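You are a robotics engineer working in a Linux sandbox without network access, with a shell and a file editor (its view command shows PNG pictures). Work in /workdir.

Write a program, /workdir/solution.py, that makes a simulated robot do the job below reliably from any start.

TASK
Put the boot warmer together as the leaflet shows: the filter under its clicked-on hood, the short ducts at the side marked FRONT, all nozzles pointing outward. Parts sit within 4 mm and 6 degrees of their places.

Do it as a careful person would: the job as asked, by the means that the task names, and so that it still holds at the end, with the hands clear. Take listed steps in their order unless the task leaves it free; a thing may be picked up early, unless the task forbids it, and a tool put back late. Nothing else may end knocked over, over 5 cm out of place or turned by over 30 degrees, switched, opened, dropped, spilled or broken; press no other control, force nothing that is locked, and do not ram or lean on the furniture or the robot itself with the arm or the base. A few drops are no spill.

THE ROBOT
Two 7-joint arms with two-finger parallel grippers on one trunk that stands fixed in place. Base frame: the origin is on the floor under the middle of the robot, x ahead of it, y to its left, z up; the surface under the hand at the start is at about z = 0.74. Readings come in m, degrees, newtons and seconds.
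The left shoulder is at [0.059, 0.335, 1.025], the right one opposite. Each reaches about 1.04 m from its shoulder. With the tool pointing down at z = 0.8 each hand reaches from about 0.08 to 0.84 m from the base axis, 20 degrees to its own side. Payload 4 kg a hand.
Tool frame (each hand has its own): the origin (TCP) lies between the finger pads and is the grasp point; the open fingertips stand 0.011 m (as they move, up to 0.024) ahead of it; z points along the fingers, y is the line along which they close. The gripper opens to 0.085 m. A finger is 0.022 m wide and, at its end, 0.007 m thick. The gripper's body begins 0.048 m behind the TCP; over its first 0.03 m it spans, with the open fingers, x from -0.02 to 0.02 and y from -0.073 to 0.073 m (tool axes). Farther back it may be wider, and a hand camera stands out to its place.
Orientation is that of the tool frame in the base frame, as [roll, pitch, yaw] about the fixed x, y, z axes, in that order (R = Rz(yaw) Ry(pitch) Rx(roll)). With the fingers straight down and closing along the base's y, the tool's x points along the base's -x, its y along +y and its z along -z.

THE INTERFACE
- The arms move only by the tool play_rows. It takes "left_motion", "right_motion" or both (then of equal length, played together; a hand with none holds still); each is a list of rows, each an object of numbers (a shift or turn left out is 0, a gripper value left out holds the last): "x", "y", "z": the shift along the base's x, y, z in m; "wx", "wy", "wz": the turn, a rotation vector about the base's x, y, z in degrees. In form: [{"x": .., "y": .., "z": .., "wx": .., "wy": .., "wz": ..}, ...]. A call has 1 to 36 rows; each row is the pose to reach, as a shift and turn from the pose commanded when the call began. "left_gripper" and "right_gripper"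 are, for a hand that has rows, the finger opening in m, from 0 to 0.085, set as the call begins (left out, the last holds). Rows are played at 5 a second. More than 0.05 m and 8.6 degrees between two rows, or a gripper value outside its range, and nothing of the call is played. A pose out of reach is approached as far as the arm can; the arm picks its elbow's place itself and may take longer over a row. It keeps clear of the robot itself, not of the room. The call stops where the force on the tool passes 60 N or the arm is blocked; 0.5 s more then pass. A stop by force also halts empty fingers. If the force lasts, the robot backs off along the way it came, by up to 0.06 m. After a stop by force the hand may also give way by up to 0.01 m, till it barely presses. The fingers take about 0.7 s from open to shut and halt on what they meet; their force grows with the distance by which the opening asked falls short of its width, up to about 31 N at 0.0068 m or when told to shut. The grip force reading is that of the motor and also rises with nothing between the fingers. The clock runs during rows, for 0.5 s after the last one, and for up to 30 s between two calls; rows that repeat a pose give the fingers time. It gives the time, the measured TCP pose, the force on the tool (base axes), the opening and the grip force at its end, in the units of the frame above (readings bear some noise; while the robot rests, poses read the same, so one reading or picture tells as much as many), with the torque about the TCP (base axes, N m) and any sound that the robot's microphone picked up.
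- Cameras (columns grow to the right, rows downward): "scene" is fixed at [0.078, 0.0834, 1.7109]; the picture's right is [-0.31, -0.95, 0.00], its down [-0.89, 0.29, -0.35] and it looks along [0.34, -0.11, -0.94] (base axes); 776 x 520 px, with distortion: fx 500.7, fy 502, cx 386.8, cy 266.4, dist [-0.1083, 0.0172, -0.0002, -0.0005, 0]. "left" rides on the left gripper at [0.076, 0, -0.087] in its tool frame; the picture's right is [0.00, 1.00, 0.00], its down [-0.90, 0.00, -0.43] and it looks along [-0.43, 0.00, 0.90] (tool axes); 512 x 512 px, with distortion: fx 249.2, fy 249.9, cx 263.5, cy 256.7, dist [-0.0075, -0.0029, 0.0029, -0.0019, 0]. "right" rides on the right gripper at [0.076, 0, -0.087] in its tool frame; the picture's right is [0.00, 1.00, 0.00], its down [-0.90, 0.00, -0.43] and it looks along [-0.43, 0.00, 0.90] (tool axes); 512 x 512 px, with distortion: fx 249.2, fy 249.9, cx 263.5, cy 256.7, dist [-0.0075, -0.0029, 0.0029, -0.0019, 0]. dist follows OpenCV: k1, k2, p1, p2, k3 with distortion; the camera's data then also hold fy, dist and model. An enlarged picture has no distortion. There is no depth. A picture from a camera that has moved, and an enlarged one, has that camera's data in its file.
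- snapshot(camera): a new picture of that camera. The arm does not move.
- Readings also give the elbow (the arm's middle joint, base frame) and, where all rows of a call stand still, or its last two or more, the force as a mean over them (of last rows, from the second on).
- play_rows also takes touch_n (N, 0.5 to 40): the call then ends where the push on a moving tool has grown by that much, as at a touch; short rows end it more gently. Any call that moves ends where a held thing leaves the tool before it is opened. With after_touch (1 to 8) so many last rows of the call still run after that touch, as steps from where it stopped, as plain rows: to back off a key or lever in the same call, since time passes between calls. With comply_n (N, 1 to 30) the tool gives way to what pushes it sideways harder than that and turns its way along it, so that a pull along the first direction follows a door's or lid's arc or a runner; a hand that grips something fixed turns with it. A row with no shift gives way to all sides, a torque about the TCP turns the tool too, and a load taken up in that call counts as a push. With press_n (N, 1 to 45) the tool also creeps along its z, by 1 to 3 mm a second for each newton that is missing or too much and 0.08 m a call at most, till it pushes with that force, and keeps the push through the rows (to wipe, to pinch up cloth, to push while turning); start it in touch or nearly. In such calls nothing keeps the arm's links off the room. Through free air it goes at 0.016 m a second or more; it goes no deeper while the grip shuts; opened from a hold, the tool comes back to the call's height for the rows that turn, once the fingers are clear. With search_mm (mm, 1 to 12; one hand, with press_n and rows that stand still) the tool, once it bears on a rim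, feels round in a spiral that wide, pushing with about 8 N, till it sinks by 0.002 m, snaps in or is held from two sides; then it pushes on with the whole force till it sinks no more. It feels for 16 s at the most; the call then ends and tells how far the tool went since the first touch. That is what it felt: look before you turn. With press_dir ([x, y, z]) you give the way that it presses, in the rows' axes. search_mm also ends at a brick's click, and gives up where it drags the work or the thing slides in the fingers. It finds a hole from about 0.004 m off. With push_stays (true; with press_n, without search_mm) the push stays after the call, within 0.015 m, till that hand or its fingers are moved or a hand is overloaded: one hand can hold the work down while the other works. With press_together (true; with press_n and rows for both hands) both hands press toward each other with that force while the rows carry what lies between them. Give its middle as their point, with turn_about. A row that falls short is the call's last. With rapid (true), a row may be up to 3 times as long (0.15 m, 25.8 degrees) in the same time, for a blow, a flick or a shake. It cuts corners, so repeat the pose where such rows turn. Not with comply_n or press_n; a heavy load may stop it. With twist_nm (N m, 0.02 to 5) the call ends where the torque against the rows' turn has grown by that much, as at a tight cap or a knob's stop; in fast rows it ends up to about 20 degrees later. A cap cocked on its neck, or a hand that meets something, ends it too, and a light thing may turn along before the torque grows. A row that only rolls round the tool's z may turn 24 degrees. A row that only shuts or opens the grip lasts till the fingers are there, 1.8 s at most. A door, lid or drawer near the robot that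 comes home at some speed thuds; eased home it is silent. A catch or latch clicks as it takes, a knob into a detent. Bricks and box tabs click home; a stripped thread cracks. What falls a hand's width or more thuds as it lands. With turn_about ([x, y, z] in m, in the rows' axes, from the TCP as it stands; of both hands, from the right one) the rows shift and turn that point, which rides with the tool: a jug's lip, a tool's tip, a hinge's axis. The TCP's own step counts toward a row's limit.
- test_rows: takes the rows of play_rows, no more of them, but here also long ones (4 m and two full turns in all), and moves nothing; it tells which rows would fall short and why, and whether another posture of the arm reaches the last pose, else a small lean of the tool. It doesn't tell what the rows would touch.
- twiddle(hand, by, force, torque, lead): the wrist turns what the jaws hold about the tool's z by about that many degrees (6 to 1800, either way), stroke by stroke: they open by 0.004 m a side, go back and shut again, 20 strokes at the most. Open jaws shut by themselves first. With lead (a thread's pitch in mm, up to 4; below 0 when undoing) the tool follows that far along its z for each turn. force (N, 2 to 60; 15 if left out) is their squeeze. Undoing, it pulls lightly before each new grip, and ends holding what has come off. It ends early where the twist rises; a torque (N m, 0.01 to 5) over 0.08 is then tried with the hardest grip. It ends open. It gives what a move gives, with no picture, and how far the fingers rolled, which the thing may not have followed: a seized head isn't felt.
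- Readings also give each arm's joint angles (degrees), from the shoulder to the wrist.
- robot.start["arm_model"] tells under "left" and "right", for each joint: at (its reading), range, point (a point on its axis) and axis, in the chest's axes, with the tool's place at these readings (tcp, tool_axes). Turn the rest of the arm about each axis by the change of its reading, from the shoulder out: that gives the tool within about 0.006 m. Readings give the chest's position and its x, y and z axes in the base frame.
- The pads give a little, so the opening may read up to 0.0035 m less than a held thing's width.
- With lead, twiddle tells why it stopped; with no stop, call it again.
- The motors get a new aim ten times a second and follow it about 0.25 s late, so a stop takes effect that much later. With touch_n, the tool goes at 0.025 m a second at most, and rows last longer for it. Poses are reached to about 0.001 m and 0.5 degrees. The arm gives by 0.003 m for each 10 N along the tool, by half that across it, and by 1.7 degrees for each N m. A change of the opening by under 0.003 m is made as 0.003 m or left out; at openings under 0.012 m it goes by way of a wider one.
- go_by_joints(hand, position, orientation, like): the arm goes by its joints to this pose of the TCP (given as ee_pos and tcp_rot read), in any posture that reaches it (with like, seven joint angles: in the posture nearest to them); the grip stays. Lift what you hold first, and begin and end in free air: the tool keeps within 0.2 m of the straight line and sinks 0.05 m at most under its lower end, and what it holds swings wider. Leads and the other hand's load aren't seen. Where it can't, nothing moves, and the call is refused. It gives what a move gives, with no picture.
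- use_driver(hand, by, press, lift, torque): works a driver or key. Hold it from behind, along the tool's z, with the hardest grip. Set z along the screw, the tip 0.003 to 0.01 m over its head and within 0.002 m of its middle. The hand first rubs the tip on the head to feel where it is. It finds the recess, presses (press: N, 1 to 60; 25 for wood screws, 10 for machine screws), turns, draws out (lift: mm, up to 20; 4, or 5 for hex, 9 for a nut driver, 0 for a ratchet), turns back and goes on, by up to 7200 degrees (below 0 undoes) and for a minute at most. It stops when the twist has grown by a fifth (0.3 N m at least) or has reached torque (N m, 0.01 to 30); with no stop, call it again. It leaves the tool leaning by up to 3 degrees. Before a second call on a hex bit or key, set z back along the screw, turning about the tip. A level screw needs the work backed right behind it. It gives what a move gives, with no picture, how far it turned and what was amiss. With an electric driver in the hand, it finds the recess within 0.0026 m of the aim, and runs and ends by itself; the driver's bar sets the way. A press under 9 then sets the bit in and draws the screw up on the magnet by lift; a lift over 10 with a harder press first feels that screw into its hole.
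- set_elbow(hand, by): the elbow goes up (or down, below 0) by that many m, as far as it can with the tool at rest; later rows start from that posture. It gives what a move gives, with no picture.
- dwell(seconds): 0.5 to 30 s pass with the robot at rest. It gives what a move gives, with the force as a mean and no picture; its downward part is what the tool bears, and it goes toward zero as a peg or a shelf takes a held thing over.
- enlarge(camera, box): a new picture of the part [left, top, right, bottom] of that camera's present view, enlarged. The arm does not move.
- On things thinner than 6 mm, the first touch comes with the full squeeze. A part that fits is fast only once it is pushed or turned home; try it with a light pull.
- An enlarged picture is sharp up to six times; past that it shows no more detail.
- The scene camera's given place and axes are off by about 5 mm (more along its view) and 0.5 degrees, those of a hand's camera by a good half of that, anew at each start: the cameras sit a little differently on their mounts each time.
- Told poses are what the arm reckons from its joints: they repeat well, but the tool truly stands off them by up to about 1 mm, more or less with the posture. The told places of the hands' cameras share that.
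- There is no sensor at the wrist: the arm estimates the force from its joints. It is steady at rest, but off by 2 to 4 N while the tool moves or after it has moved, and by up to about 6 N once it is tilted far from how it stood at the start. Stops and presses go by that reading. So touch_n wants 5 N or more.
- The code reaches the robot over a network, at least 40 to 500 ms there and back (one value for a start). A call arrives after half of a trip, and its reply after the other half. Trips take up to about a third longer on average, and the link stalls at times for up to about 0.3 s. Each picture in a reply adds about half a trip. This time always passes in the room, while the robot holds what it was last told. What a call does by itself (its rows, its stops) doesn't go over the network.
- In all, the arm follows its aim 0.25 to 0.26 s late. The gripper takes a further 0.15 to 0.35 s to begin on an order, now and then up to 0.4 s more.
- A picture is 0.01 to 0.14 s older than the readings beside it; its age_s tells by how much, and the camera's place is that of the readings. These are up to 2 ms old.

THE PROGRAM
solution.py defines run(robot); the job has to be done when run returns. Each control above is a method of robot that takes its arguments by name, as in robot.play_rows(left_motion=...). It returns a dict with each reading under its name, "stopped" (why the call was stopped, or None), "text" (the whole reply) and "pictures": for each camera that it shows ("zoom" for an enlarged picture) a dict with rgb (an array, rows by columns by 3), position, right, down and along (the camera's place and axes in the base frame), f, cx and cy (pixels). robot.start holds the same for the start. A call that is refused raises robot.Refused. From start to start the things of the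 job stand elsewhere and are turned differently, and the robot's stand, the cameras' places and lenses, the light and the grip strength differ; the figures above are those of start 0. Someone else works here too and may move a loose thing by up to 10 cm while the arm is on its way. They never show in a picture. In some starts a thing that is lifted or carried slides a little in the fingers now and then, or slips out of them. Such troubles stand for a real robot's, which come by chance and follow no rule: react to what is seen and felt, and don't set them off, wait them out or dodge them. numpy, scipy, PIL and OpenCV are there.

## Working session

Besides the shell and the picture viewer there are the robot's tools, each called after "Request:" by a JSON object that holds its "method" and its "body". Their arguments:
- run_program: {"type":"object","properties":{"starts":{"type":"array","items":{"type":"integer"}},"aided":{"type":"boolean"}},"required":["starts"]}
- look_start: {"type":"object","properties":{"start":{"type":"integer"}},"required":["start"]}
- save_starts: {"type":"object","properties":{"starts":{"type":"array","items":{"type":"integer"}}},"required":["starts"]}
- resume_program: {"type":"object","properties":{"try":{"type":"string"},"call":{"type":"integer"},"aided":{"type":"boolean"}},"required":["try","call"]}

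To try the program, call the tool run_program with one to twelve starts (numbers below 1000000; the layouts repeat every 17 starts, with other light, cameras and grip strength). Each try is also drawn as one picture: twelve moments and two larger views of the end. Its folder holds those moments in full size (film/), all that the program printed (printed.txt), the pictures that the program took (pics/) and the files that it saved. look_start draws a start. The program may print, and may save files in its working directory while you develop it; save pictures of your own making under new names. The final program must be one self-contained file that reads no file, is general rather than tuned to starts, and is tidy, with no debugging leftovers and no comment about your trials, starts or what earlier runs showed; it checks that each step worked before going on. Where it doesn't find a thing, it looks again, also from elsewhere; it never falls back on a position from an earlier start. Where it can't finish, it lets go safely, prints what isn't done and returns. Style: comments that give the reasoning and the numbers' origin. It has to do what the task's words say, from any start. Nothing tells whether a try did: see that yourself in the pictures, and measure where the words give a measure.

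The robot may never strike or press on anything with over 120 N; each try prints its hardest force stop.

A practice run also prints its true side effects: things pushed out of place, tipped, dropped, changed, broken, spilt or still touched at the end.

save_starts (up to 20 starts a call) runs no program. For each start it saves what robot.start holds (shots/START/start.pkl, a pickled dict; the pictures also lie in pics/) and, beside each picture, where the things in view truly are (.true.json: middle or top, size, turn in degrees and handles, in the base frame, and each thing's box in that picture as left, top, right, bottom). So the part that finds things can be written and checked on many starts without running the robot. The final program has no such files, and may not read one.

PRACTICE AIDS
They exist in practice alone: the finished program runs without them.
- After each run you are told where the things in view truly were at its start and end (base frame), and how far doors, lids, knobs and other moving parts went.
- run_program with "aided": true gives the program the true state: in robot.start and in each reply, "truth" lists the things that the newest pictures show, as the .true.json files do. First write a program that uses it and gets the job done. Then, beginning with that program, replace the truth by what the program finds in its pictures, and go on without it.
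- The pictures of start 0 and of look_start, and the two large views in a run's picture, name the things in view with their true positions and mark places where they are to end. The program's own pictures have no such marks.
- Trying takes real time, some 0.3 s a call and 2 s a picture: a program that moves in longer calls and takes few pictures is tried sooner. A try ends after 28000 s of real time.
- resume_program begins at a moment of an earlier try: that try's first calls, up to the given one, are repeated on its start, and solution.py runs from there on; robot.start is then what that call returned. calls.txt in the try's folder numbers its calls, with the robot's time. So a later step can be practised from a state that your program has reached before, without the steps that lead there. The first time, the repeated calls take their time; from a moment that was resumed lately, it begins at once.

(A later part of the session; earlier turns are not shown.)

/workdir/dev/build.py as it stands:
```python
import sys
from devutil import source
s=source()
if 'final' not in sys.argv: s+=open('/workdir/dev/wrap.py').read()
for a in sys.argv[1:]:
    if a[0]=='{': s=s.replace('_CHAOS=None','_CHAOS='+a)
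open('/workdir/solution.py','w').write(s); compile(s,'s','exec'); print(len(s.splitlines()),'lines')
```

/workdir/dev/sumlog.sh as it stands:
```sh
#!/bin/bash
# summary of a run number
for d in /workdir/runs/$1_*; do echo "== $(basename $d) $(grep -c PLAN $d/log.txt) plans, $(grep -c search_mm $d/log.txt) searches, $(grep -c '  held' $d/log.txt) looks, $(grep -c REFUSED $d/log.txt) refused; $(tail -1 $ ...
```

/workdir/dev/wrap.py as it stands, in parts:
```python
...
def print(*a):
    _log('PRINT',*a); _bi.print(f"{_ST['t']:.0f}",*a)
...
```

Request:
{"method": "run_program", "body": {"starts": [3426,3427,3428,3429,3430,3431,3432,3433]}}

```text
start 3426: the program ran to its end; ended at 836 s after 445 calls; force stops 0; side effects: none; picture: runs/035_start3426/film.png
truly, at the start (base frame, m): boot warmer base middle [0.633, 0.077, 0.768], turned -60.0 degrees; long air duct middle [0.572, 0.269, 0.8], turned -49.0 degrees; orange nozzle middle [0.399, 0.065, 0.784], turned -50.0 degrees; long air duct middle [0.732, -0.048, 0.8], turned -117.0 degrees; orange nozzle middle [0.634, -0.175, 0.784], turned -37.0 degrees; short air duct middle [0.489, 0.231, 0.773], turned -43.0 degrees; orange nozzle middle [0.422, 0.185, 0.784], turned -91.0 degrees; short air duct middle [0.868, -0.099, 0.773], turned -7.0 degrees; orange nozzle middle [0.77, -0.208, 0.784], turned -39.0 degrees; charcoal filter middle [0.467, 0.002, 0.765], turned 16.0 degrees; filter hood middle [0.511, -0.051, 0.75], turned -63.0 degrees; silver stud middle [0.774, -0.337, 0.762], turned -45.0 degrees; red heel stud middle [0.805, -0.368, 0.765], turned -45.0 degrees; short stud block middle [0.805, -0.368, 0.749], turned -45.0 degrees
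truly, at the end (base frame, m): boot warmer base middle [0.633, 0.075, 0.768], turned -59.0 degrees; long air duct middle [0.701, 0.041, 0.84], turned 121.0 degrees; orange nozzle middle [0.711, 0.048, 0.929], turned 121.0 degrees; long air duct middle [0.636, 0.151, 0.84], turned -59.0 degrees; orange nozzle middle [0.619, -0.008, 0.874], turned -59.0 degrees; short air duct middle [0.629, -0.002, 0.813], turned 121.0 degrees; orange nozzle middle [0.646, 0.157, 0.929], turned 121.0 degrees; short air duct middle [0.564, 0.109, 0.813], turned 121.0 degrees; orange nozzle middle [0.554, 0.103, 0.874], turned -59.0 degrees; charcoal filter middle [0.633, 0.074, 0.787], turned -59.0 degrees; filter hood middle [0.633, 0.075, 0.807], turned -59.0 degrees
The boot warmer is put together.

start 3427: the program ran to its end; ended at 888 s after 429 calls; force stops 0; side effects: none; picture: runs/035_start3427/film.png
truly, at the start (base frame, m): boot warmer base middle [0.468, -0.013, 0.768], turned -101.0 degrees; long air duct middle [0.487, 0.158, 0.8], turned -73.0 degrees; orange nozzle middle [0.397, 0.157, 0.784], turned -75.0 degrees; long air duct middle [0.546, -0.161, 0.8], turned -100.0 degrees; orange nozzle middle [0.44, -0.218, 0.784], turned -87.0 degrees; short air duct middle [0.547, 0.235, 0.773], turned -81.0 degrees; orange nozzle middle [0.368, 0.239, 0.784], turned -133.0 degrees; short air duct middle [0.535, -0.252, 0.773], turned -60.0 degrees; orange nozzle middle [0.266, -0.177, 0.784], turned -65.0 degrees; charcoal filter middle [0.289, 0.114, 0.765], turned 166.0 degrees; filter hood middle [0.32, -0.027, 0.75], turned 50.0 degrees; boot warmer leaflet middle [0.718, 0.039, 0.873], turned -81.0 degrees; silver stud middle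 [0.309, -0.385, 0.762], turned -90.0 degrees; red heel stud middle [0.309, -0.43, 0.765], turned -90.0 degrees; short stud block middle [0.309, -0.43, 0.749], turned -90.0 degrees; yellow toe cleat middle [0.309, -0.475, 0.762], turned -90.0 degrees
truly, at the end (base frame, m): boot warmer base middle [0.468, -0.013, 0.768], turned -101.0 degrees; long air duct middle [0.521, 0.042, 0.84], turned -101.0 degrees; orange nozzle middle [0.402, -0.066, 0.874], turned -101.0 degrees; long air duct middle [0.497, -0.084, 0.84], turned -101.0 degrees; orange nozzle middle [0.509, -0.086, 0.929], turned 79.0 degrees; short air duct middle [0.439, 0.057, 0.813], turned -101.0 degrees; orange nozzle middle [0.533, 0.04, 0.929], turned 79.0 degrees; short air duct middle [0.414, -0.068, 0.813], turned 79.0 degrees; orange nozzle middle [0.427, 0.059, 0.874], turned -101.0 degrees; charcoal filter middle [0.467, -0.013, 0.787], turned -101.0 degrees; filter hood middle [0.468, -0.013, 0.807], turned 79.0 degrees; silver stud middle [0.309, -0.593, 0.762], turned -90.0 degrees; long stud block middle [0.309, -0.66, 0.749], turned -90.0 degrees; yellow toe cleat middle [0.309, -0.475, 0.762], turned -90.0 degrees; red heel stud middle [0.309, -0.43, 0.765], turned -90.0 degrees; short stud block middle [0.309, -0.43, 0.749], turned -90.0 degrees
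Looking again: the hood is not as it was thought to be.
The boot warmer is put together.

start 3428: the program ran to its end; ended at 1045 s after 498 calls; force stops 0; side effects: none; picture: runs/035_start3428/film.png
truly, at the start (base frame, m): boot warmer base middle [0.611, 0.055, 0.768], turned -47.0 degrees; long air duct middle [0.507, 0.191, 0.8], turned -24.0 degrees; orange nozzle middle [0.415, 0.065, 0.784], turned -96.0 degrees; long air duct middle [0.738, -0.045, 0.8], turned -75.0 degrees; orange nozzle middle [0.698, -0.101, 0.784], turned 36.0 degrees; short air duct middle [0.448, 0.226, 0.773], turned -48.0 degrees; orange nozzle middle [0.395, 0.165, 0.784], turned -60.0 degrees; short air duct middle [0.828, -0.126, 0.773], turned -36.0 degrees; orange nozzle middle [0.751, -0.197, 0.784], turned -86.0 degrees; charcoal filter middle [0.49, -0.052, 0.765], turned -10.0 degrees; filter hood middle [0.632, -0.169, 0.75], turned 15.0 degrees; silver stud middle [0.774, -0.337, 0.762], turned -45.0 degrees; red heel stud middle [0.805, -0.368, 0.765], turned -45.0 degrees; short stud block middle [0.805, -0.368, 0.749], turned -45.0 degrees
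truly, at the end (base frame, m): boot warmer base middle [0.611, 0.055, 0.768], turned -47.0 degrees; long air duct middle [0.685, 0.036, 0.84], turned 133.0 degrees; orange nozzle middle [0.607, 0.138, 0.929], turned 133.0 degrees; long air duct middle [0.598, 0.13, 0.84], turned -47.0 degrees; orange nozzle middle [0.615, -0.029, 0.874], turned -48.0 degrees; short air duct middle [0.624, -0.021, 0.813], turned -47.0 degrees; orange nozzle middle [0.694, 0.045, 0.929], turned 132.0 degrees; short air duct middle [0.537, 0.073, 0.813], turned 133.0 degrees; orange nozzle middle [0.528, 0.065, 0.874], turned -47.0 degrees; charcoal filter middle [0.612, 0.055, 0.787], turned 133.0 degrees; filter hood middle [0.611, 0.055, 0.807], turned -47.0 degrees
Looking again: the short duct does not go in.
The boot warmer is put together.

start 3429: the program ran to its end; ended at 874 s after 417 calls; force stops 0; side effects: none; picture: runs/035_start3429/film.png
truly, at the start (base frame, m): boot warmer base middle [0.534, 0.125, 0.768], turned -10.0 degrees; long air duct middle [0.552, 0.257, 0.8], turned -78.0 degrees; orange nozzle middle [0.381, 0.271, 0.784], turned -53.0 degrees; long air duct middle [0.62, -0.035, 0.8], turned -117.0 degrees; orange nozzle middle [0.48, -0.072, 0.784], turned -77.0 degrees; short air duct middle [0.449, 0.35, 0.773], turned -128.0 degrees; orange nozzle middle [0.343, 0.361, 0.784], turned -105.0 degrees; short air duct middle [0.587, -0.099, 0.773], turned -111.0 degrees; orange nozzle middle [0.318, -0.101, 0.784], turned 34.0 degrees; charcoal filter middle [0.326, 0.166, 0.765], turned 41.0 degrees; filter hood middle [0.349, 0.092, 0.75], turned -110.0 degrees; boot warmer leaflet middle [0.779, 0.014, 0.873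], turned -93.0 degrees; silver stud middle [0.359, -0.285, 0.762], turned -90.0 degrees; red heel stud middle [0.359, -0.33, 0.765], turned -90.0 degrees; short stud block middle [0.359, -0.33, 0.749], turned -90.0 degrees; yellow toe cleat middle [0.359, -0.375, 0.762], turned -90.0 degrees
truly, at the end (base frame, m): boot warmer base middle [0.534, 0.125, 0.768], turned -10.0 degrees; long air duct middle [0.605, 0.155, 0.84], turned -10.0 degrees; orange nozzle middle [0.607, 0.167, 0.929], turned 170.0 degrees; long air duct middle [0.479, 0.178, 0.84], turned -10.0 degrees; orange nozzle middle [0.481, 0.19, 0.929], turned 170.0 degrees; short air duct middle [0.589, 0.072, 0.813], turned 169.0 degrees; orange nozzle middle [0.587, 0.061, 0.874], turned -11.0 degrees; short air duct middle [0.464, 0.095, 0.813], turned -10.0 degrees; orange nozzle middle [0.462, 0.083, 0.874], turned -10.0 degrees; charcoal filter middle [0.534, 0.125, 0.787], turned 170.0 degrees; filter hood middle [0.534, 0.125, 0.807], turned -10.0 degrees; silver stud middle [0.359, -0.493, 0.762], turned -90.0 degrees; long stud block middle [0.359, -0.56, 0.749], turned -90.0 degrees; black riser middle [0.429, -0.77, 0.761], turned -86.0 degrees; yellow toe cleat middle [0.359, -0.375, 0.762], turned -90.0 degrees; dark side brush middle [0.549, -0.805, 0.756], turned -90.0 degrees
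The boot warmer is put together.

start 3430: the program ran to its end; ended at 1028 s after 465 calls; force stops 0; side effects: none; picture: runs/035_start3430/film.png
truly, at the start (base frame, m): boot warmer base middle [0.49, -0.009, 0.768], turned -7.0 degrees; long air duct middle [0.474, 0.184, 0.8], turned -38.0 degrees; orange nozzle middle [0.378, 0.138, 0.784], turned -94.0 degrees; long air duct middle [0.484, -0.142, 0.8], turned -58.0 degrees; orange nozzle middle [0.401, -0.186, 0.784], turned -85.0 degrees; short air duct middle [0.547, 0.18, 0.773], turned -70.0 degrees; orange nozzle middle [0.269, 0.144, 0.784], turned -114.0 degrees; short air duct middle [0.496, -0.216, 0.773], turned -90.0 degrees; orange nozzle middle [0.333, -0.279, 0.784], turned -98.0 degrees; charcoal filter middle [0.325, -0.013, 0.765], turned -79.0 degrees; filter hood middle [0.334, -0.111, 0.75], turned -158.0 degrees; silver stud middle [0.309, -0.385, 0.762], turned -90.0 degrees; boot warmer leaflet middle [0.717, -0.074, 0.873], turned -89.0 degrees; red heel stud middle [0.309, -0.43, 0.765], turned -90.0 degrees; short stud block middle [0.309, -0.43, 0.749], turned -90.0 degrees; yellow toe cleat middle [0.309, -0.475, 0.762], turned -90.0 degrees
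truly, at the end (base frame, m): boot warmer base middle [0.49, -0.009, 0.768], turned -7.0 degrees; long air duct middle [0.559, 0.025, 0.84], turned 173.0 degrees; orange nozzle middle [0.561, 0.037, 0.929], turned 173.0 degrees; long air duct middle [0.432, 0.041, 0.84], turned -7.0 degrees; orange nozzle middle [0.547, -0.07, 0.874], turned -7.0 degrees; short air duct middle [0.421, -0.042, 0.813], turned 173.0 degrees; orange nozzle middle [0.434, 0.052, 0.929], turned 172.0 degrees; short air duct middle [0.548, -0.058, 0.813], turned -7.0 degrees; orange nozzle middle [0.42, -0.054, 0.874], turned -7.0 degrees; charcoal filter middle [0.49, -0.008, 0.787], turned -7.0 degrees; filter hood middle [0.49, -0.009, 0.807], turned 173.0 degrees; silver stud middle [0.309, -0.592, 0.762], turned -90.0 degrees; long stud block middle [0.309, -0.66, 0.749], turned -90.0 degrees; yellow toe cleat middle [0.309, -0.475, 0.762], turned -90.0 degrees; red heel stud middle [0.309, -0.43, 0.765], turned -90.0 degrees; short stud block middle [0.309, -0.43, 0.749], turned -90.0 degrees
Looking again: the short duct slipped out of the fingers.
The boot warmer is put together.

start 3431: the program ran to its end; ended at 930 s after 467 calls; force stops 0; side effects: none; picture: runs/035_start3431/film.png
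truly, at the start (base frame, m): boot warmer base middle [0.596, 0.073, 0.768], turned 134.0 degrees; long air duct middle [0.663, 0.182, 0.8], turned -77.0 degrees; orange nozzle middle [0.448, 0.174, 0.784], turned -76.0 degrees; long air duct middle [0.764, -0.035, 0.8], turned 165.0 degrees; orange nozzle middle [0.693, -0.076, 0.784], turned -147.0 degrees; short air duct middle [0.542, 0.29, 0.773], turned -29.0 degrees; orange nozzle middle [0.343, 0.034, 0.784], turned -27.0 degrees; short air duct middle [0.829, -0.077, 0.773], turned -23.0 degrees; orange nozzle middle [0.557, -0.196, 0.784], turned -83.0 degrees; charcoal filter middle [0.467, -0.111, 0.765], turned -9.0 degrees; filter hood middle [0.468, -0.007, 0.75], turned -61.0 degrees; silver stud middle [0.774, -0.337, 0.762], turned -45.0 degrees; boot warmer leaflet middle [0.77, 0.29, 0.873], turned -44.0 degrees; red heel stud middle [0.805, -0.368, 0.765], turned -45.0 degrees; short stud block middle [0.805, -0.368, 0.749], turned -45.0 degrees
truly, at the end (base frame, m): boot warmer base middle [0.597, 0.073, 0.768], turned 134.0 degrees; long air duct middle [0.522, 0.09, 0.84], turned -46.0 degrees; orange nozzle middle [0.514, 0.082, 0.929], turned -45.0 degrees; long air duct middle [0.61, -0.002, 0.84], turned 134.0 degrees; orange nozzle middle [0.68, 0.063, 0.874], turned 134.0 degrees; short air duct middle [0.582, 0.148, 0.813], turned -46.0 degrees; orange nozzle middle [0.591, 0.156, 0.874], turned 134.0 degrees; short air duct middle [0.671, 0.055, 0.813], turned 134.0 degrees; orange nozzle middle [0.602, -0.01, 0.929], turned -46.0 degrees; charcoal filter middle [0.597, 0.073, 0.787], turned 134.0 degrees; filter hood middle [0.597, 0.073, 0.807], turned 133.0 degrees
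The boot warmer is put together.

start 3432: the program ran to its end; ended at 1248 s after 513 calls; force stops 0; side effects: none; picture: runs/035_start3432/film.png
truly, at the start (base frame, m): boot warmer base middle [0.493, 0.019, 0.768], turned -98.0 degrees; long air duct middle [0.546, 0.18, 0.8], turned -55.0 degrees; orange nozzle middle [0.397, 0.165, 0.784], turned -88.0 degrees; long air duct middle [0.526, -0.156, 0.8], turned 153.0 degrees; orange nozzle middle [0.331, -0.163, 0.784], turned -35.0 degrees; short air duct middle [0.447, 0.224, 0.773], turned -110.0 degrees; orange nozzle middle [0.277, 0.239, 0.784], turned 40.0 degrees; short air duct middle [0.449, -0.29, 0.773], turned 152.0 degrees; orange nozzle middle [0.315, -0.26, 0.784], turned -101.0 degrees; charcoal filter middle [0.346, 0.079, 0.765], turned 122.0 degrees; filter hood middle [0.34, 0.007, 0.75], turned 106.0 degrees; boot warmer leaflet middle [0.718, 0.047, 0.873], turned -84.0 degrees; silver stud middle [0.309, -0.385, 0.762], turned -90.0 degrees; red heel stud middle [0.309, -0.43, 0.765], turned -90.0 degrees
truly, at the end (base frame, m): boot warmer base middle [0.493, 0.019, 0.768], turned -98.0 degrees; long air duct middle [0.543, 0.077, 0.84], turned 82.0 degrees; orange nozzle middle [0.555, 0.075, 0.929], turned 82.0 degrees; long air duct middle [0.526, -0.05, 0.84], turned 82.0 degrees; orange nozzle middle [0.538, -0.052, 0.929], turned 82.0 degrees; short air duct middle [0.46, 0.088, 0.813], turned -97.0 degrees; orange nozzle middle [0.431, -0.037, 0.874], turned -98.0 degrees; short air duct middle [0.443, -0.039, 0.813], turned -98.0 degrees; orange nozzle middle [0.448, 0.09, 0.874], turned -97.0 degrees; charcoal filter middle [0.493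, 0.019, 0.787], turned -97.0 degrees; filter hood middle [0.493, 0.019, 0.807], turned -98.0 degrees; silver stud middle [0.309, -0.593, 0.762], turned -90.0 degrees; long stud block middle [0.309, -0.66, 0.749], turned -90.0 degrees; yellow toe cleat middle [0.309, -0.475, 0.762], turned -90.0 degrees; red heel stud middle [0.309, -0.43, 0.765], turned -90.0 degrees; short stud block middle [0.309, -0.43, 0.749], turned -90.0 degrees
Looking again: the nozzle slipped out of the fingers.
The boot warmer is put together.

start 3433: the program ran to its end; ended at 731 s after 377 calls; force stops 0; side effects: none; picture: runs/035_start3433/film.png
truly, at the start (base frame, m): boot warmer base middle [0.557, 0.121, 0.768], turned -85.0 degrees; long air duct middle [0.59, 0.276, 0.8], turned 164.0 degrees; orange nozzle middle [0.378, 0.263, 0.784], turned -64.0 degrees; long air duct middle [0.527, -0.049, 0.8], turned -69.0 degrees; orange nozzle middle [0.435, -0.072, 0.784], turned -93.0 degrees; short air duct middle [0.526, 0.353, 0.773], turned -81.0 degrees; orange nozzle middle [0.372, 0.342, 0.784], turned -67.0 degrees; short air duct middle [0.617, -0.026, 0.773], turned -110.0 degrees; orange nozzle middle [0.338, -0.085, 0.784], turned -118.0 degrees; charcoal filter middle [0.398, 0.189, 0.765], turned -90.0 degrees; filter hood middle [0.315, 0.113, 0.75], turned 13.0 degrees; silver stud middle [0.359, -0.285, 0.762], turned -90.0 degrees; red heel stud middle [0.359, -0.33, 0.765], turned -90.0 degrees; short stud block middle [0.359, -0.33, 0.749], turned -90.0 degrees; yellow toe cleat middle [0.359, -0.375, 0.762], turned -90.0 degrees; boot warmer leaflet middle [0.781, 0.024, 0.873], turned -94.0 degrees
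truly, at the end (base frame, m): boot warmer base middle [0.557, 0.121, 0.768], turned -85.0 degrees; long air duct middle [0.605, 0.061, 0.84], turned 95.0 degrees; orange nozzle middle [0.51, 0.053, 0.874], turned -85.0 degrees; long air duct middle [0.594, 0.189, 0.84], turned -85.0 degrees; orange nozzle middle [0.617, 0.062, 0.929], turned 95.0 degrees; short air duct middle [0.521, 0.054, 0.813], turned -85.0 degrees; orange nozzle middle [0.498, 0.181, 0.874], turned -85.0 degrees; short air duct middle [0.51, 0.182, 0.813], turned 95.0 degrees; orange nozzle middle [0.605, 0.19, 0.929], turned 95.0 degrees; charcoal filter middle [0.558, 0.121, 0.787], turned -85.0 degrees; filter hood middle [0.557, 0.121, 0.807], turned 95.0 degrees; silver stud middle [0.359, -0.493, 0.762], turned -90.0 degrees; long stud block middle [0.359, -0.56, 0.749], turned -90.0 degrees; black riser middle [0.429, -0.77, 0.761], turned -86.0 degrees; yellow toe cleat middle [0.359, -0.375, 0.762], turned -90.0 degrees; dark side brush middle [0.549, -0.805, 0.756], turned -90.0 degrees
The boot warmer is put together.
```

View /workdir/runs/034_start3423/film.png

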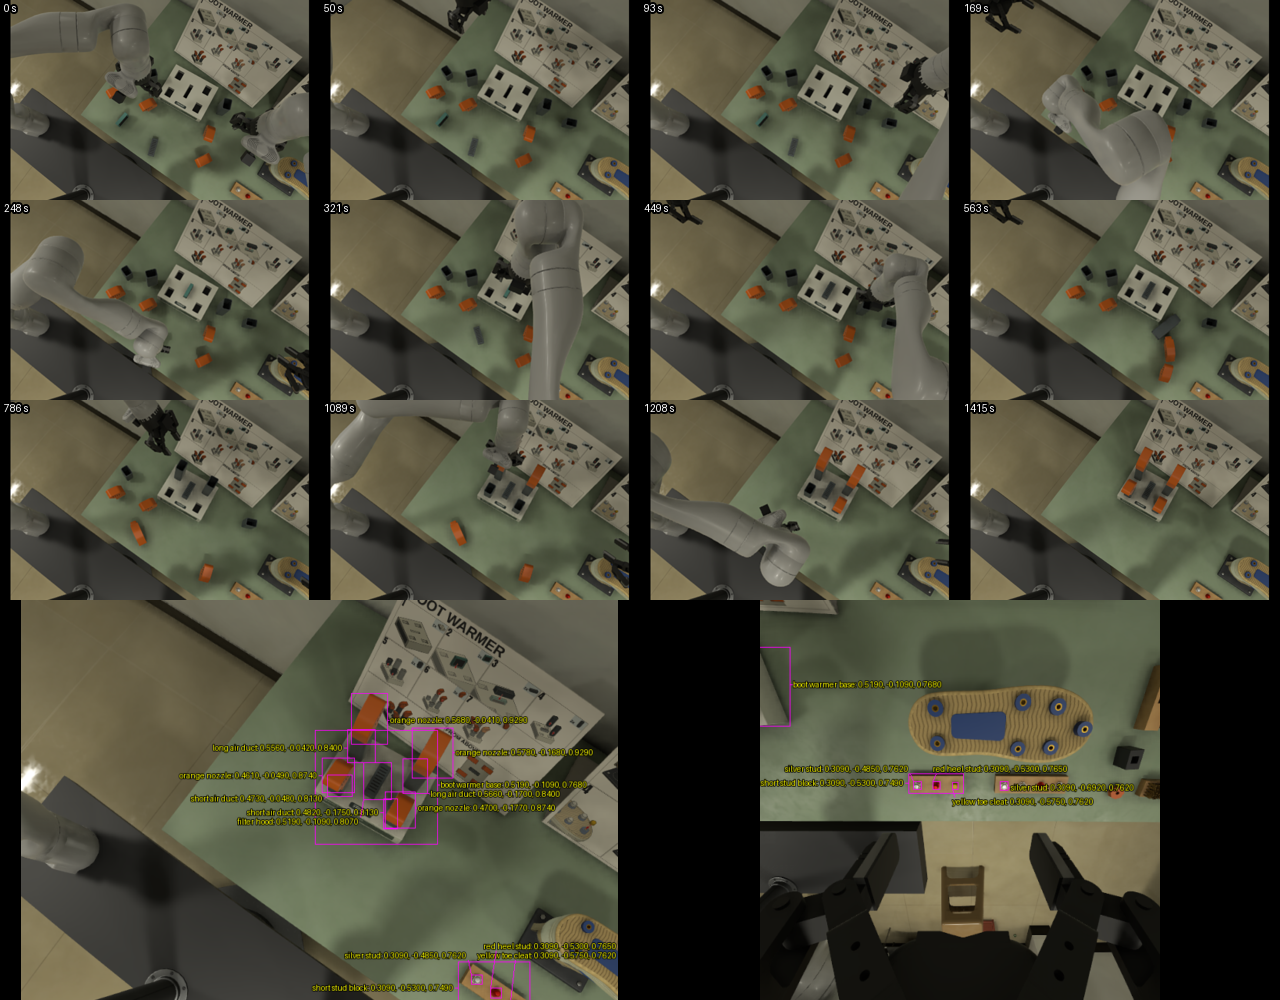

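```bash
cd /workdir && cp solution.py dev/final_17of17.py && cp -r dev/src dev/src_v10 && cd dev && python3 build.py
```

```text
1990 lines
```

Request:
{"method": "run_program", "body": {"starts": [3428,3419,3426,3431], "aided": true}}

```text
start 3428: the program ran to its end; ended at 783 s after 394 calls; force stops 0; side effects: none; picture: runs/036_start3428/film.png
truly, at the start (base frame, m): boot warmer base middle [0.611, 0.055, 0.768], turned -47.0 degrees; long air duct middle [0.507, 0.191, 0.8], turned -24.0 degrees; orange nozzle middle [0.415, 0.065, 0.784], turned -96.0 degrees; long air duct middle [0.738, -0.045, 0.8], turned -75.0 degrees; orange nozzle middle [0.698, -0.101, 0.784], turned 36.0 degrees; short air duct middle [0.448, 0.226, 0.773], turned -48.0 degrees; orange nozzle middle [0.395, 0.165, 0.784], turned -60.0 degrees; short air duct middle [0.828, -0.126, 0.773], turned -36.0 degrees; orange nozzle middle [0.751, -0.197, 0.784], turned -86.0 degrees; charcoal filter middle [0.49, -0.052, 0.765], turned -10.0 degrees; filter hood middle [0.632, -0.169, 0.75], turned 15.0 degrees; silver stud middle [0.774, -0.337, 0.762], turned -45.0 degrees; red heel stud middle [0.805, -0.368, 0.765], turned -45.0 degrees; short stud block middle [0.805, -0.368, 0.749], turned -45.0 degrees
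truly, at the end (base frame, m): boot warmer base middle [0.611, 0.055, 0.768], turned -47.0 degrees; long air duct middle [0.685, 0.036, 0.84], turned 133.0 degrees; orange nozzle middle [0.607, 0.139, 0.929], turned 133.0 degrees; long air duct middle [0.598, 0.13, 0.84], turned -47.0 degrees; orange nozzle middle [0.615, -0.029, 0.874], turned -48.0 degrees; short air duct middle [0.624, -0.021, 0.813], turned -48.0 degrees; orange nozzle middle [0.694, 0.044, 0.929], turned 133.0 degrees; short air duct middle [0.537, 0.073, 0.813], turned 133.0 degrees; orange nozzle middle [0.528, 0.065, 0.874], turned -47.0 degrees; charcoal filter middle [0.612, 0.055, 0.787], turned 133.0 degrees; filter hood middle [0.611, 0.055, 0.807], turned -47.0 degrees
782 The boot warmer is put together.

start 3419: the program ran to its end; ended at 1180 s after 563 calls; force stops 0; side effects: none; picture: runs/036_start3419/film.png
truly, at the start (base frame, m): boot warmer base middle [0.528, 0.06, 0.768], turned -99.0 degrees; long air duct middle [0.617, 0.21, 0.8], turned -116.0 degrees; orange nozzle middle [0.532, 0.23, 0.784], turned -99.0 degrees; long air duct middle [0.628, -0.1, 0.8], turned -110.0 degrees; orange nozzle middle [0.475, -0.092, 0.784], turned -86.0 degrees; short air duct middle [0.599, 0.31, 0.773], turned -116.0 degrees; orange nozzle middle [0.443, 0.238, 0.784], turned -78.0 degrees; short air duct middle [0.535, -0.157, 0.773], turned -53.0 degrees; orange nozzle middle [0.441, -0.228, 0.784], turned 110.0 degrees; charcoal filter middle [0.392, 0.115, 0.765], turned 131.0 degrees; filter hood middle [0.379, 0.005, 0.75], turned 18.0 degrees; silver stud middle [0.359, -0.335, 0.762], turned -90.0 degrees; red heel stud middle [0.359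, -0.38, 0.765], turned -90.0 degrees; short stud block middle [0.359, -0.38, 0.749], turned -90.0 degrees; yellow toe cleat middle [0.359, -0.425, 0.762], turned -90.0 degrees
truly, at the end (base frame, m): boot warmer base middle [0.528, 0.06, 0.768], turned -99.0 degrees; long air duct middle [0.579, 0.117, 0.84], turned -99.0 degrees; orange nozzle middle [0.591, 0.114, 0.929], turned 81.0 degrees; long air duct middle [0.56, -0.01, 0.84], turned -99.0 degrees; orange nozzle middle [0.572, -0.012, 0.929], turned 81.0 degrees; short air duct middle [0.497, 0.129, 0.813], turned -99.0 degrees; orange nozzle middle [0.466, 0.005, 0.874], turned -99.0 degrees; short air duct middle [0.478, 0.003, 0.813], turned 81.0 degrees; orange nozzle middle [0.485, 0.131, 0.874], turned -99.0 degrees; charcoal filter middle [0.529, 0.06, 0.787], turned -98.0 degrees; filter hood middle [0.528, 0.06, 0.807], turned 81.0 degrees; silver stud middle [0.359, -0.543, 0.762], turned -90.0 degrees; long stud block middle [0.359, -0.61, 0.749], turned -90.0 degrees; yellow toe cleat middle [0.359, -0.425, 0.762], turned -90.0 degrees; red heel stud middle [0.359, -0.38, 0.765], turned -90.0 degrees; black riser middle [0.429, -0.82, 0.761], turned -86.0 degrees
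714 Looking again: the nozzle slipped out of the fingers.
899 Looking again: the nozzle slipped out of the fingers.
1180 The boot warmer is put together.

start 3426: the program ran to its end; ended at 817 s after 431 calls; force stops 0; side effects: none; picture: runs/036_start3426/film.png
truly, at the start (base frame, m): boot warmer base middle [0.633, 0.077, 0.768], turned -60.0 degrees; long air duct middle [0.572, 0.269, 0.8], turned -49.0 degrees; orange nozzle middle [0.399, 0.065, 0.784], turned -50.0 degrees; long air duct middle [0.732, -0.048, 0.8], turned -117.0 degrees; orange nozzle middle [0.634, -0.175, 0.784], turned -37.0 degrees; short air duct middle [0.489, 0.231, 0.773], turned -43.0 degrees; orange nozzle middle [0.422, 0.185, 0.784], turned -91.0 degrees; short air duct middle [0.868, -0.099, 0.773], turned -7.0 degrees; orange nozzle middle [0.77, -0.208, 0.784], turned -39.0 degrees; charcoal filter middle [0.467, 0.002, 0.765], turned 16.0 degrees; filter hood middle [0.511, -0.051, 0.75], turned -63.0 degrees; silver stud middle [0.774, -0.337, 0.762], turned -45.0 degrees; red heel stud middle [0.805, -0.368, 0.765], turned -45.0 degrees; short stud block middle [0.805, -0.368, 0.749], turned -45.0 degrees
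truly, at the end (base frame, m): boot warmer base middle [0.631, 0.075, 0.768], turned -60.0 degrees; long air duct middle [0.699, 0.041, 0.84], turned 120.0 degrees; orange nozzle middle [0.709, 0.047, 0.929], turned 120.0 degrees; long air duct middle [0.636, 0.151, 0.84], turned -60.0 degrees; orange nozzle middle [0.617, -0.006, 0.874], turned -60.0 degrees; short air duct middle [0.627, -0.001, 0.813], turned 120.0 degrees; orange nozzle middle [0.646, 0.157, 0.929], turned 120.0 degrees; short air duct middle [0.563, 0.11, 0.813], turned 120.0 degrees; orange nozzle middle [0.553, 0.104, 0.874], turned -60.0 degrees; charcoal filter middle [0.631, 0.075, 0.787], turned -60.0 degrees; filter hood middle [0.631, 0.075, 0.807], turned -60.0 degrees
817 The boot warmer is put together.

start 3431: the program ran to its end; ended at 902 s after 456 calls; force stops 0; side effects: none; picture: runs/036_start3431/film.png
truly, at the start (base frame, m): boot warmer base middle [0.596, 0.073, 0.768], turned 134.0 degrees; long air duct middle [0.663, 0.182, 0.8], turned -77.0 degrees; orange nozzle middle [0.448, 0.174, 0.784], turned -76.0 degrees; long air duct middle [0.764, -0.035, 0.8], turned 165.0 degrees; orange nozzle middle [0.693, -0.076, 0.784], turned -147.0 degrees; short air duct middle [0.542, 0.29, 0.773], turned -29.0 degrees; orange nozzle middle [0.343, 0.034, 0.784], turned -27.0 degrees; short air duct middle [0.829, -0.077, 0.773], turned -23.0 degrees; orange nozzle middle [0.557, -0.196, 0.784], turned -83.0 degrees; charcoal filter middle [0.467, -0.111, 0.765], turned -9.0 degrees; filter hood middle [0.468, -0.007, 0.75], turned -61.0 degrees; silver stud middle [0.774, -0.337, 0.762], turned -45.0 degrees; boot warmer leaflet middle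 [0.77, 0.29, 0.873], turned -44.0 degrees; red heel stud middle [0.805, -0.368, 0.765], turned -45.0 degrees; short stud block middle [0.805, -0.368, 0.749], turned -45.0 degrees
truly, at the end (base frame, m): boot warmer base middle [0.597, 0.073, 0.768], turned 134.0 degrees; long air duct middle [0.522, 0.09, 0.84], turned -46.0 degrees; orange nozzle middle [0.514, 0.082, 0.929], turned -46.0 degrees; long air duct middle [0.61, -0.003, 0.84], turned 134.0 degrees; orange nozzle middle [0.68, 0.063, 0.874], turned 134.0 degrees; short air duct middle [0.583, 0.148, 0.813], turned -46.0 degrees; orange nozzle middle [0.591, 0.156, 0.874], turned 134.0 degrees; short air duct middle [0.671, 0.055, 0.813], turned 134.0 degrees; orange nozzle middle [0.602, -0.011, 0.929], turned -46.0 degrees; charcoal filter middle [0.597, 0.073, 0.787], turned 134.0 degrees; filter hood middle [0.597, 0.073, 0.807], turned -46.0 degrees
901 The boot warmer is put together.
```

```bash
cd /workdir/dev && bash sumlog.sh 036; PYTHONPATH=.:$PYTHONPATH python3 endcheck.py 036; for s in 3428 3426 3431; do echo "=== $s"; python3 - <<E
import re
L=open('/workdir/runs/036_start$s/log.txt').read().split('\n')
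blocks=[];
for l in L:
    if 'PLAN' in l: blocks.append([])
    if blocks: blocks[-1].append(l)
for b in blocks:
    if sum('  feel' in l for l in b)>2 or any('lift True' in l for l in b):
        for l in b:
            if 'swing' not in l and 'gap' not in l and 'SCENE' not in l: print(l[:190])
E
done; grep -B7 "slipped" ../runs/036_start3419/log.txt | grep "PLAN\|slipped\|lift\|held" | cut -c1-180
```

```text
== 036_start3419 15 plans, 0 searches, 12 looks, 0 refused; [1179.5 c563 p147] END real 962
[ 713.8 c367 p98] PRINT Looking again: the nozzle slipped out of the fingers.
[ 898.9 c447 p116] PRINT Looking again: the nozzle slipped out of the fingers.
== 036_start3426 11 plans, 1 searches, 12 looks, 0 refused; [ 816.7 c431 p118] END real 719
== 036_start3428 10 plans, 0 searches, 12 looks, 0 refused; [ 782.2 c394 p114] END real 668
== 036_start3431 12 plans, 0 searches, 13 looks, 0 refused; [ 901.4 c456 p125] END real 757
/036_start3419 worst mm/yaw/tilt [1.6 1.  0. ] base moved 0.0 0.0
/036_start3426 worst mm/yaw/tilt [1. 0. 0.] base moved 2.8 0.0
/036_start3428 worst mm/yaw/tilt [1.2 1.  0. ] base moved 0.0 0.0
/036_start3431 worst mm/yaw/tilt [1.6 0.  0. ] base moved 1.0 0.0
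=== 3428
=== 3426
[ 307.3 c170 p52] PLAN place 4 short duct direct left w 32.6 tilt 0 0 from [489.0, 231.0, 773.0] lean 0 to [629.0, 1.0, 813.0] lean 0 real 270
[ 332.5 c180 p54]   refit short duct [-0.2, -0.6, 0.1] 0.3 [0.95, 0.96, 0.96] vs truth [-0.2, -0.9, 0.1] yaw 0.0 lean 0.0/0
[ 340.0 c184 p54]   feel 0.3 F [1.4, -0.7, 0.3]
[ 346.3 c190 p55]   lift False [0.2, 0.23, 0.27, 0.36, 0.39, 0.77, 0.9]
[ 354.5 c194 p57]   refit base [0.3, 0.1, 0.0] 0.1 [0.89, 0.89, 0.89] vs truth [0.3, 0.1, 2.1] yaw 0.5 lean 0.0/0
[ 354.5 c195 p58]   held [1.1, 0.2, -0.0] turn [0.3, 0.2, -0.0] n 10 0.83 0.71 0.88 vs truth [0.3, 0.0, 1.6] yaw 0.2 lean 0.5/0
[ 362.2 c199 p58]   feel 21.4 F [0.5, -0.9, -0.9]
[ 363.4 c202 p60]   refit base [-0.3, -0.1, 0.0] 0.1 [0.88, 0.88, 0.87] vs truth [-0.1, 0.0, 2.1] yaw 0.4 lean 0.0/0
[ 363.4 c203 p61]   held [0.4, 0.0, 0.0] turn [-0.0, -0.0, -0.0] n 10 0.8 0.79 0.85 vs truth [-0.1, 0.6, 2.0] yaw 0.7 lean 0.2/0
[ 370.9 c207 p61]   feel 22.1 F [0.5, -0.7, -0.9]
[ 388.9 c208 p61]    play {'press_n': 10, 'press_dir': [0, 0, -1], 'search_mm': 3} z [627.9, -0.3, 836.3] F [-0.4, -3.0, 9.2]   ['the left tool went since the first touch: [-0.0023, -0.0012,
[ 392.5 c212 p63]   seated? short duct 0.76 ([-2.3, -1.3, 1.4], 0.3) vs truth [0.4, 0.5, 0.2] yaw -0.5 lean 0.0/0
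=== 3431
[ 670.4 c346 p95] PLAN place 9 nozzle direct right w 32.6 tilt 0 0 from [438.0, -227.0, 784.0] lean 0 to [485.0, 131.0, 874.0] lean 0 real 567
[ 711.0 c366 p98]   lift False [0.05, 0.0, 0.14, 0.18, 0.19, 0.79, 0.83]
[ 713.8 c367 p98]    play {} z [451.5, -111.6, 883.3] F [-1.5, -0.2, 0.0] stopped in row 10 (right hand): the held thing left the tool; the commanded pose is now th  
[ 713.8 c367 p98] PRINT Looking again: the nozzle slipped out of the fingers.
[ 851.0 c426 p113] PLAN place 9 nozzle DETOUR left w 32.6 tilt -20 50 from [336.0, 12.0, 761.0] lean 70 to [380.0, 204.0, 784.0] lean 0 real 707
[ 896.8 c446 p116]   lift False [0.25, 0.28, 0.43, 0.56, 0.62, 0.77, 0.87]
[ 898.9 c447 p116]    play {} z [335.2, 18.4, 904.2] F [-1.2, 0.0, -1.1] stopped in row 6 (left hand): the held thing left the tool; the commanded pose is now the  HEARD thud 
[ 898.9 c447 p116] PRINT Looking again: the nozzle slipped out of the fingers.
```

```bash
cd /workdir/dev && python3 build.py final && md5sum ../solution.py final_17of17.py ../runs/035_start3433/solution.py && python3 /tmp/lint.py
```

```text
1842 lines
dd34875d14798f184346e0cd20dc49b2  ../solution.py
dd34875d14798f184346e0cd20dc49b2  final_17of17.py
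dd34875d14798f184346e0cd20dc49b2  ../runs/035_start3433/solution.py
unused def run
[]
[]
```

Request:
{"method": "run_program", "body": {"starts": [271828,314159,577215]}}

```text
start 271828: the program ran to its end; ended at 764 s after 386 calls; force stops 0; side effects: none; picture: runs/037_start271828/film.png
truly, at the start (base frame, m): boot warmer base middle [0.493, 0.019, 0.768], turned -98.0 degrees; long air duct middle [0.546, 0.18, 0.8], turned -55.0 degrees; orange nozzle middle [0.397, 0.165, 0.784], turned -88.0 degrees; long air duct middle [0.526, -0.155, 0.8], turned 153.0 degrees; orange nozzle middle [0.331, -0.163, 0.784], turned -35.0 degrees; short air duct middle [0.447, 0.224, 0.773], turned -110.0 degrees; orange nozzle middle [0.276, 0.239, 0.784], turned 40.0 degrees; short air duct middle [0.449, -0.29, 0.773], turned 152.0 degrees; orange nozzle middle [0.316, -0.26, 0.784], turned -101.0 degrees; charcoal filter middle [0.346, 0.079, 0.765], turned 122.0 degrees; filter hood middle [0.34, 0.007, 0.75], turned 106.0 degrees; boot warmer leaflet middle [0.718, 0.047, 0.873], turned -84.0 degrees; silver stud middle [0.309, -0.385, 0.762], turned -90.0 degrees; red heel stud middle [0.309, -0.43, 0.765], turned -90.0 degrees; short stud block middle [0.309, -0.43, 0.749], turned -90.0 degrees; yellow toe cleat middle [0.309, -0.475, 0.762], turned -90.0 degrees
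truly, at the end (base frame, m): boot warmer base middle [0.493, 0.019, 0.768], turned -98.0 degrees; long air duct middle [0.543, 0.077, 0.84], turned -98.0 degrees; orange nozzle middle [0.431, -0.037, 0.874], turned -98.0 degrees; long air duct middle [0.526, -0.05, 0.84], turned 83.0 degrees; orange nozzle middle [0.538, -0.051, 0.929], turned 83.0 degrees; short air duct middle [0.46, 0.088, 0.813], turned -98.0 degrees; orange nozzle middle [0.448, 0.09, 0.874], turned -98.0 degrees; short air duct middle [0.443, -0.039, 0.813], turned -98.0 degrees; orange nozzle middle [0.555, 0.075, 0.929], turned 82.0 degrees; charcoal filter middle [0.493, 0.02, 0.787], turned -98.0 degrees; filter hood middle [0.493, 0.019, 0.807], turned -97.0 degrees; silver stud middle [0.309, -0.592, 0.762], turned -90.0 degrees; long stud block middle [0.309, -0.66, 0.749], turned -90.0 degrees; yellow toe cleat middle [0.309, -0.475, 0.762], turned -90.0 degrees; red heel stud middle [0.309, -0.43, 0.765], turned -90.0 degrees; short stud block middle [0.309, -0.43, 0.749], turned -90.0 degrees
The boot warmer is put together.

start 314159: the program ran to its end; ended at 953 s after 443 calls; force stops 0; side effects: none; picture: runs/037_start314159/film.png
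truly, at the start (base frame, m): boot warmer base middle [0.557, 0.122, 0.768], turned -85.0 degrees; long air duct middle [0.59, 0.277, 0.8], turned 164.0 degrees; orange nozzle middle [0.378, 0.263, 0.784], turned -64.0 degrees; long air duct middle [0.527, -0.049, 0.8], turned -69.0 degrees; orange nozzle middle [0.435, -0.072, 0.784], turned -93.0 degrees; short air duct middle [0.526, 0.354, 0.773], turned -81.0 degrees; orange nozzle middle [0.372, 0.342, 0.784], turned -67.0 degrees; short air duct middle [0.617, -0.025, 0.773], turned -110.0 degrees; orange nozzle middle [0.339, -0.084, 0.784], turned -118.0 degrees; charcoal filter middle [0.398, 0.189, 0.765], turned -90.0 degrees; filter hood middle [0.315, 0.113, 0.75], turned 13.0 degrees; silver stud middle [0.359, -0.285, 0.762], turned -90.0 degrees
truly, at the end (base frame, m): boot warmer base middle [0.557, 0.122, 0.768], turned -85.0 degrees; long air duct middle [0.605, 0.062, 0.84], turned -85.0 degrees; orange nozzle middle [0.51, 0.053, 0.874], turned -85.0 degrees; long air duct middle [0.594, 0.189, 0.84], turned -85.0 degrees; orange nozzle middle [0.616, 0.062, 0.929], turned 95.0 degrees; short air duct middle [0.521, 0.054, 0.813], turned -85.0 degrees; orange nozzle middle [0.499, 0.181, 0.874], turned -85.0 degrees; short air duct middle [0.51, 0.182, 0.813], turned 95.0 degrees; orange nozzle middle [0.606, 0.19, 0.929], turned 95.0 degrees; charcoal filter middle [0.558, 0.122, 0.787], turned -85.0 degrees; filter hood middle [0.557, 0.122, 0.807], turned 95.0 degrees; silver stud middle [0.359, -0.492, 0.762], turned -90.0 degrees; long stud block middle [0.359, -0.56, 0.749], turned -90.0 degrees; black riser middle [0.429, -0.77, 0.761], turned -86.0 degrees; yellow toe cleat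 middle [0.359, -0.375, 0.762], turned -90.0 degrees; dark side brush middle [0.549, -0.805, 0.756], turned -90.0 degrees
Looking again: the views of the base do not agree.
The boot warmer is put together.

start 577215: the program ran to its end; ended at 1258 s after 598 calls; force stops 0; side effects: none; picture: runs/037_start577215/film.png
truly, at the start (base frame, m): boot warmer base middle [0.596, 0.073, 0.768], turned 134.0 degrees; long air duct middle [0.663, 0.182, 0.8], turned -77.0 degrees; orange nozzle middle [0.448, 0.174, 0.784], turned -76.0 degrees; long air duct middle [0.764, -0.035, 0.8], turned 165.0 degrees; orange nozzle middle [0.693, -0.076, 0.784], turned -147.0 degrees; short air duct middle [0.542, 0.29, 0.773], turned -29.0 degrees; orange nozzle middle [0.343, 0.034, 0.784], turned -27.0 degrees; short air duct middle [0.829, -0.077, 0.773], turned -23.0 degrees; orange nozzle middle [0.557, -0.196, 0.784], turned -83.0 degrees; charcoal filter middle [0.467, -0.111, 0.765], turned -9.0 degrees; filter hood middle [0.468, -0.007, 0.75], turned -61.0 degrees; boot warmer leaflet middle [0.77, 0.29, 0.873], turned -44.0 degrees; silver stud middle [0.774, -0.337, 0.762], turned -45.0 degrees; red heel stud middle [0.805, -0.368, 0.765], turned -45.0 degrees; short stud block middle [0.805, -0.368, 0.749], turned -45.0 degrees
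truly, at the end (base frame, m): boot warmer base middle [0.597, 0.073, 0.768], turned 134.0 degrees; long air duct middle [0.522, 0.09, 0.84], turned -46.0 degrees; orange nozzle middle [0.591, 0.155, 0.874], turned 133.0 degrees; long air duct middle [0.61, -0.002, 0.84], turned -46.0 degrees; orange nozzle middle [0.679, 0.063, 0.874], turned 133.0 degrees; short air duct middle [0.583, 0.147, 0.813], turned -46.0 degrees; orange nozzle middle [0.514, 0.082, 0.929], turned -47.0 degrees; short air duct middle [0.671, 0.055, 0.813], turned 133.0 degrees; orange nozzle middle [0.602, -0.01, 0.929], turned -46.0 degrees; charcoal filter middle [0.597, 0.072, 0.787], turned 134.0 degrees; filter hood middle [0.597, 0.073, 0.807], turned 134.0 degrees
Looking again: the long duct slipped out of the fingers.
Looking again: the nozzle slipped out of the fingers.
The boot warmer is put together.
```

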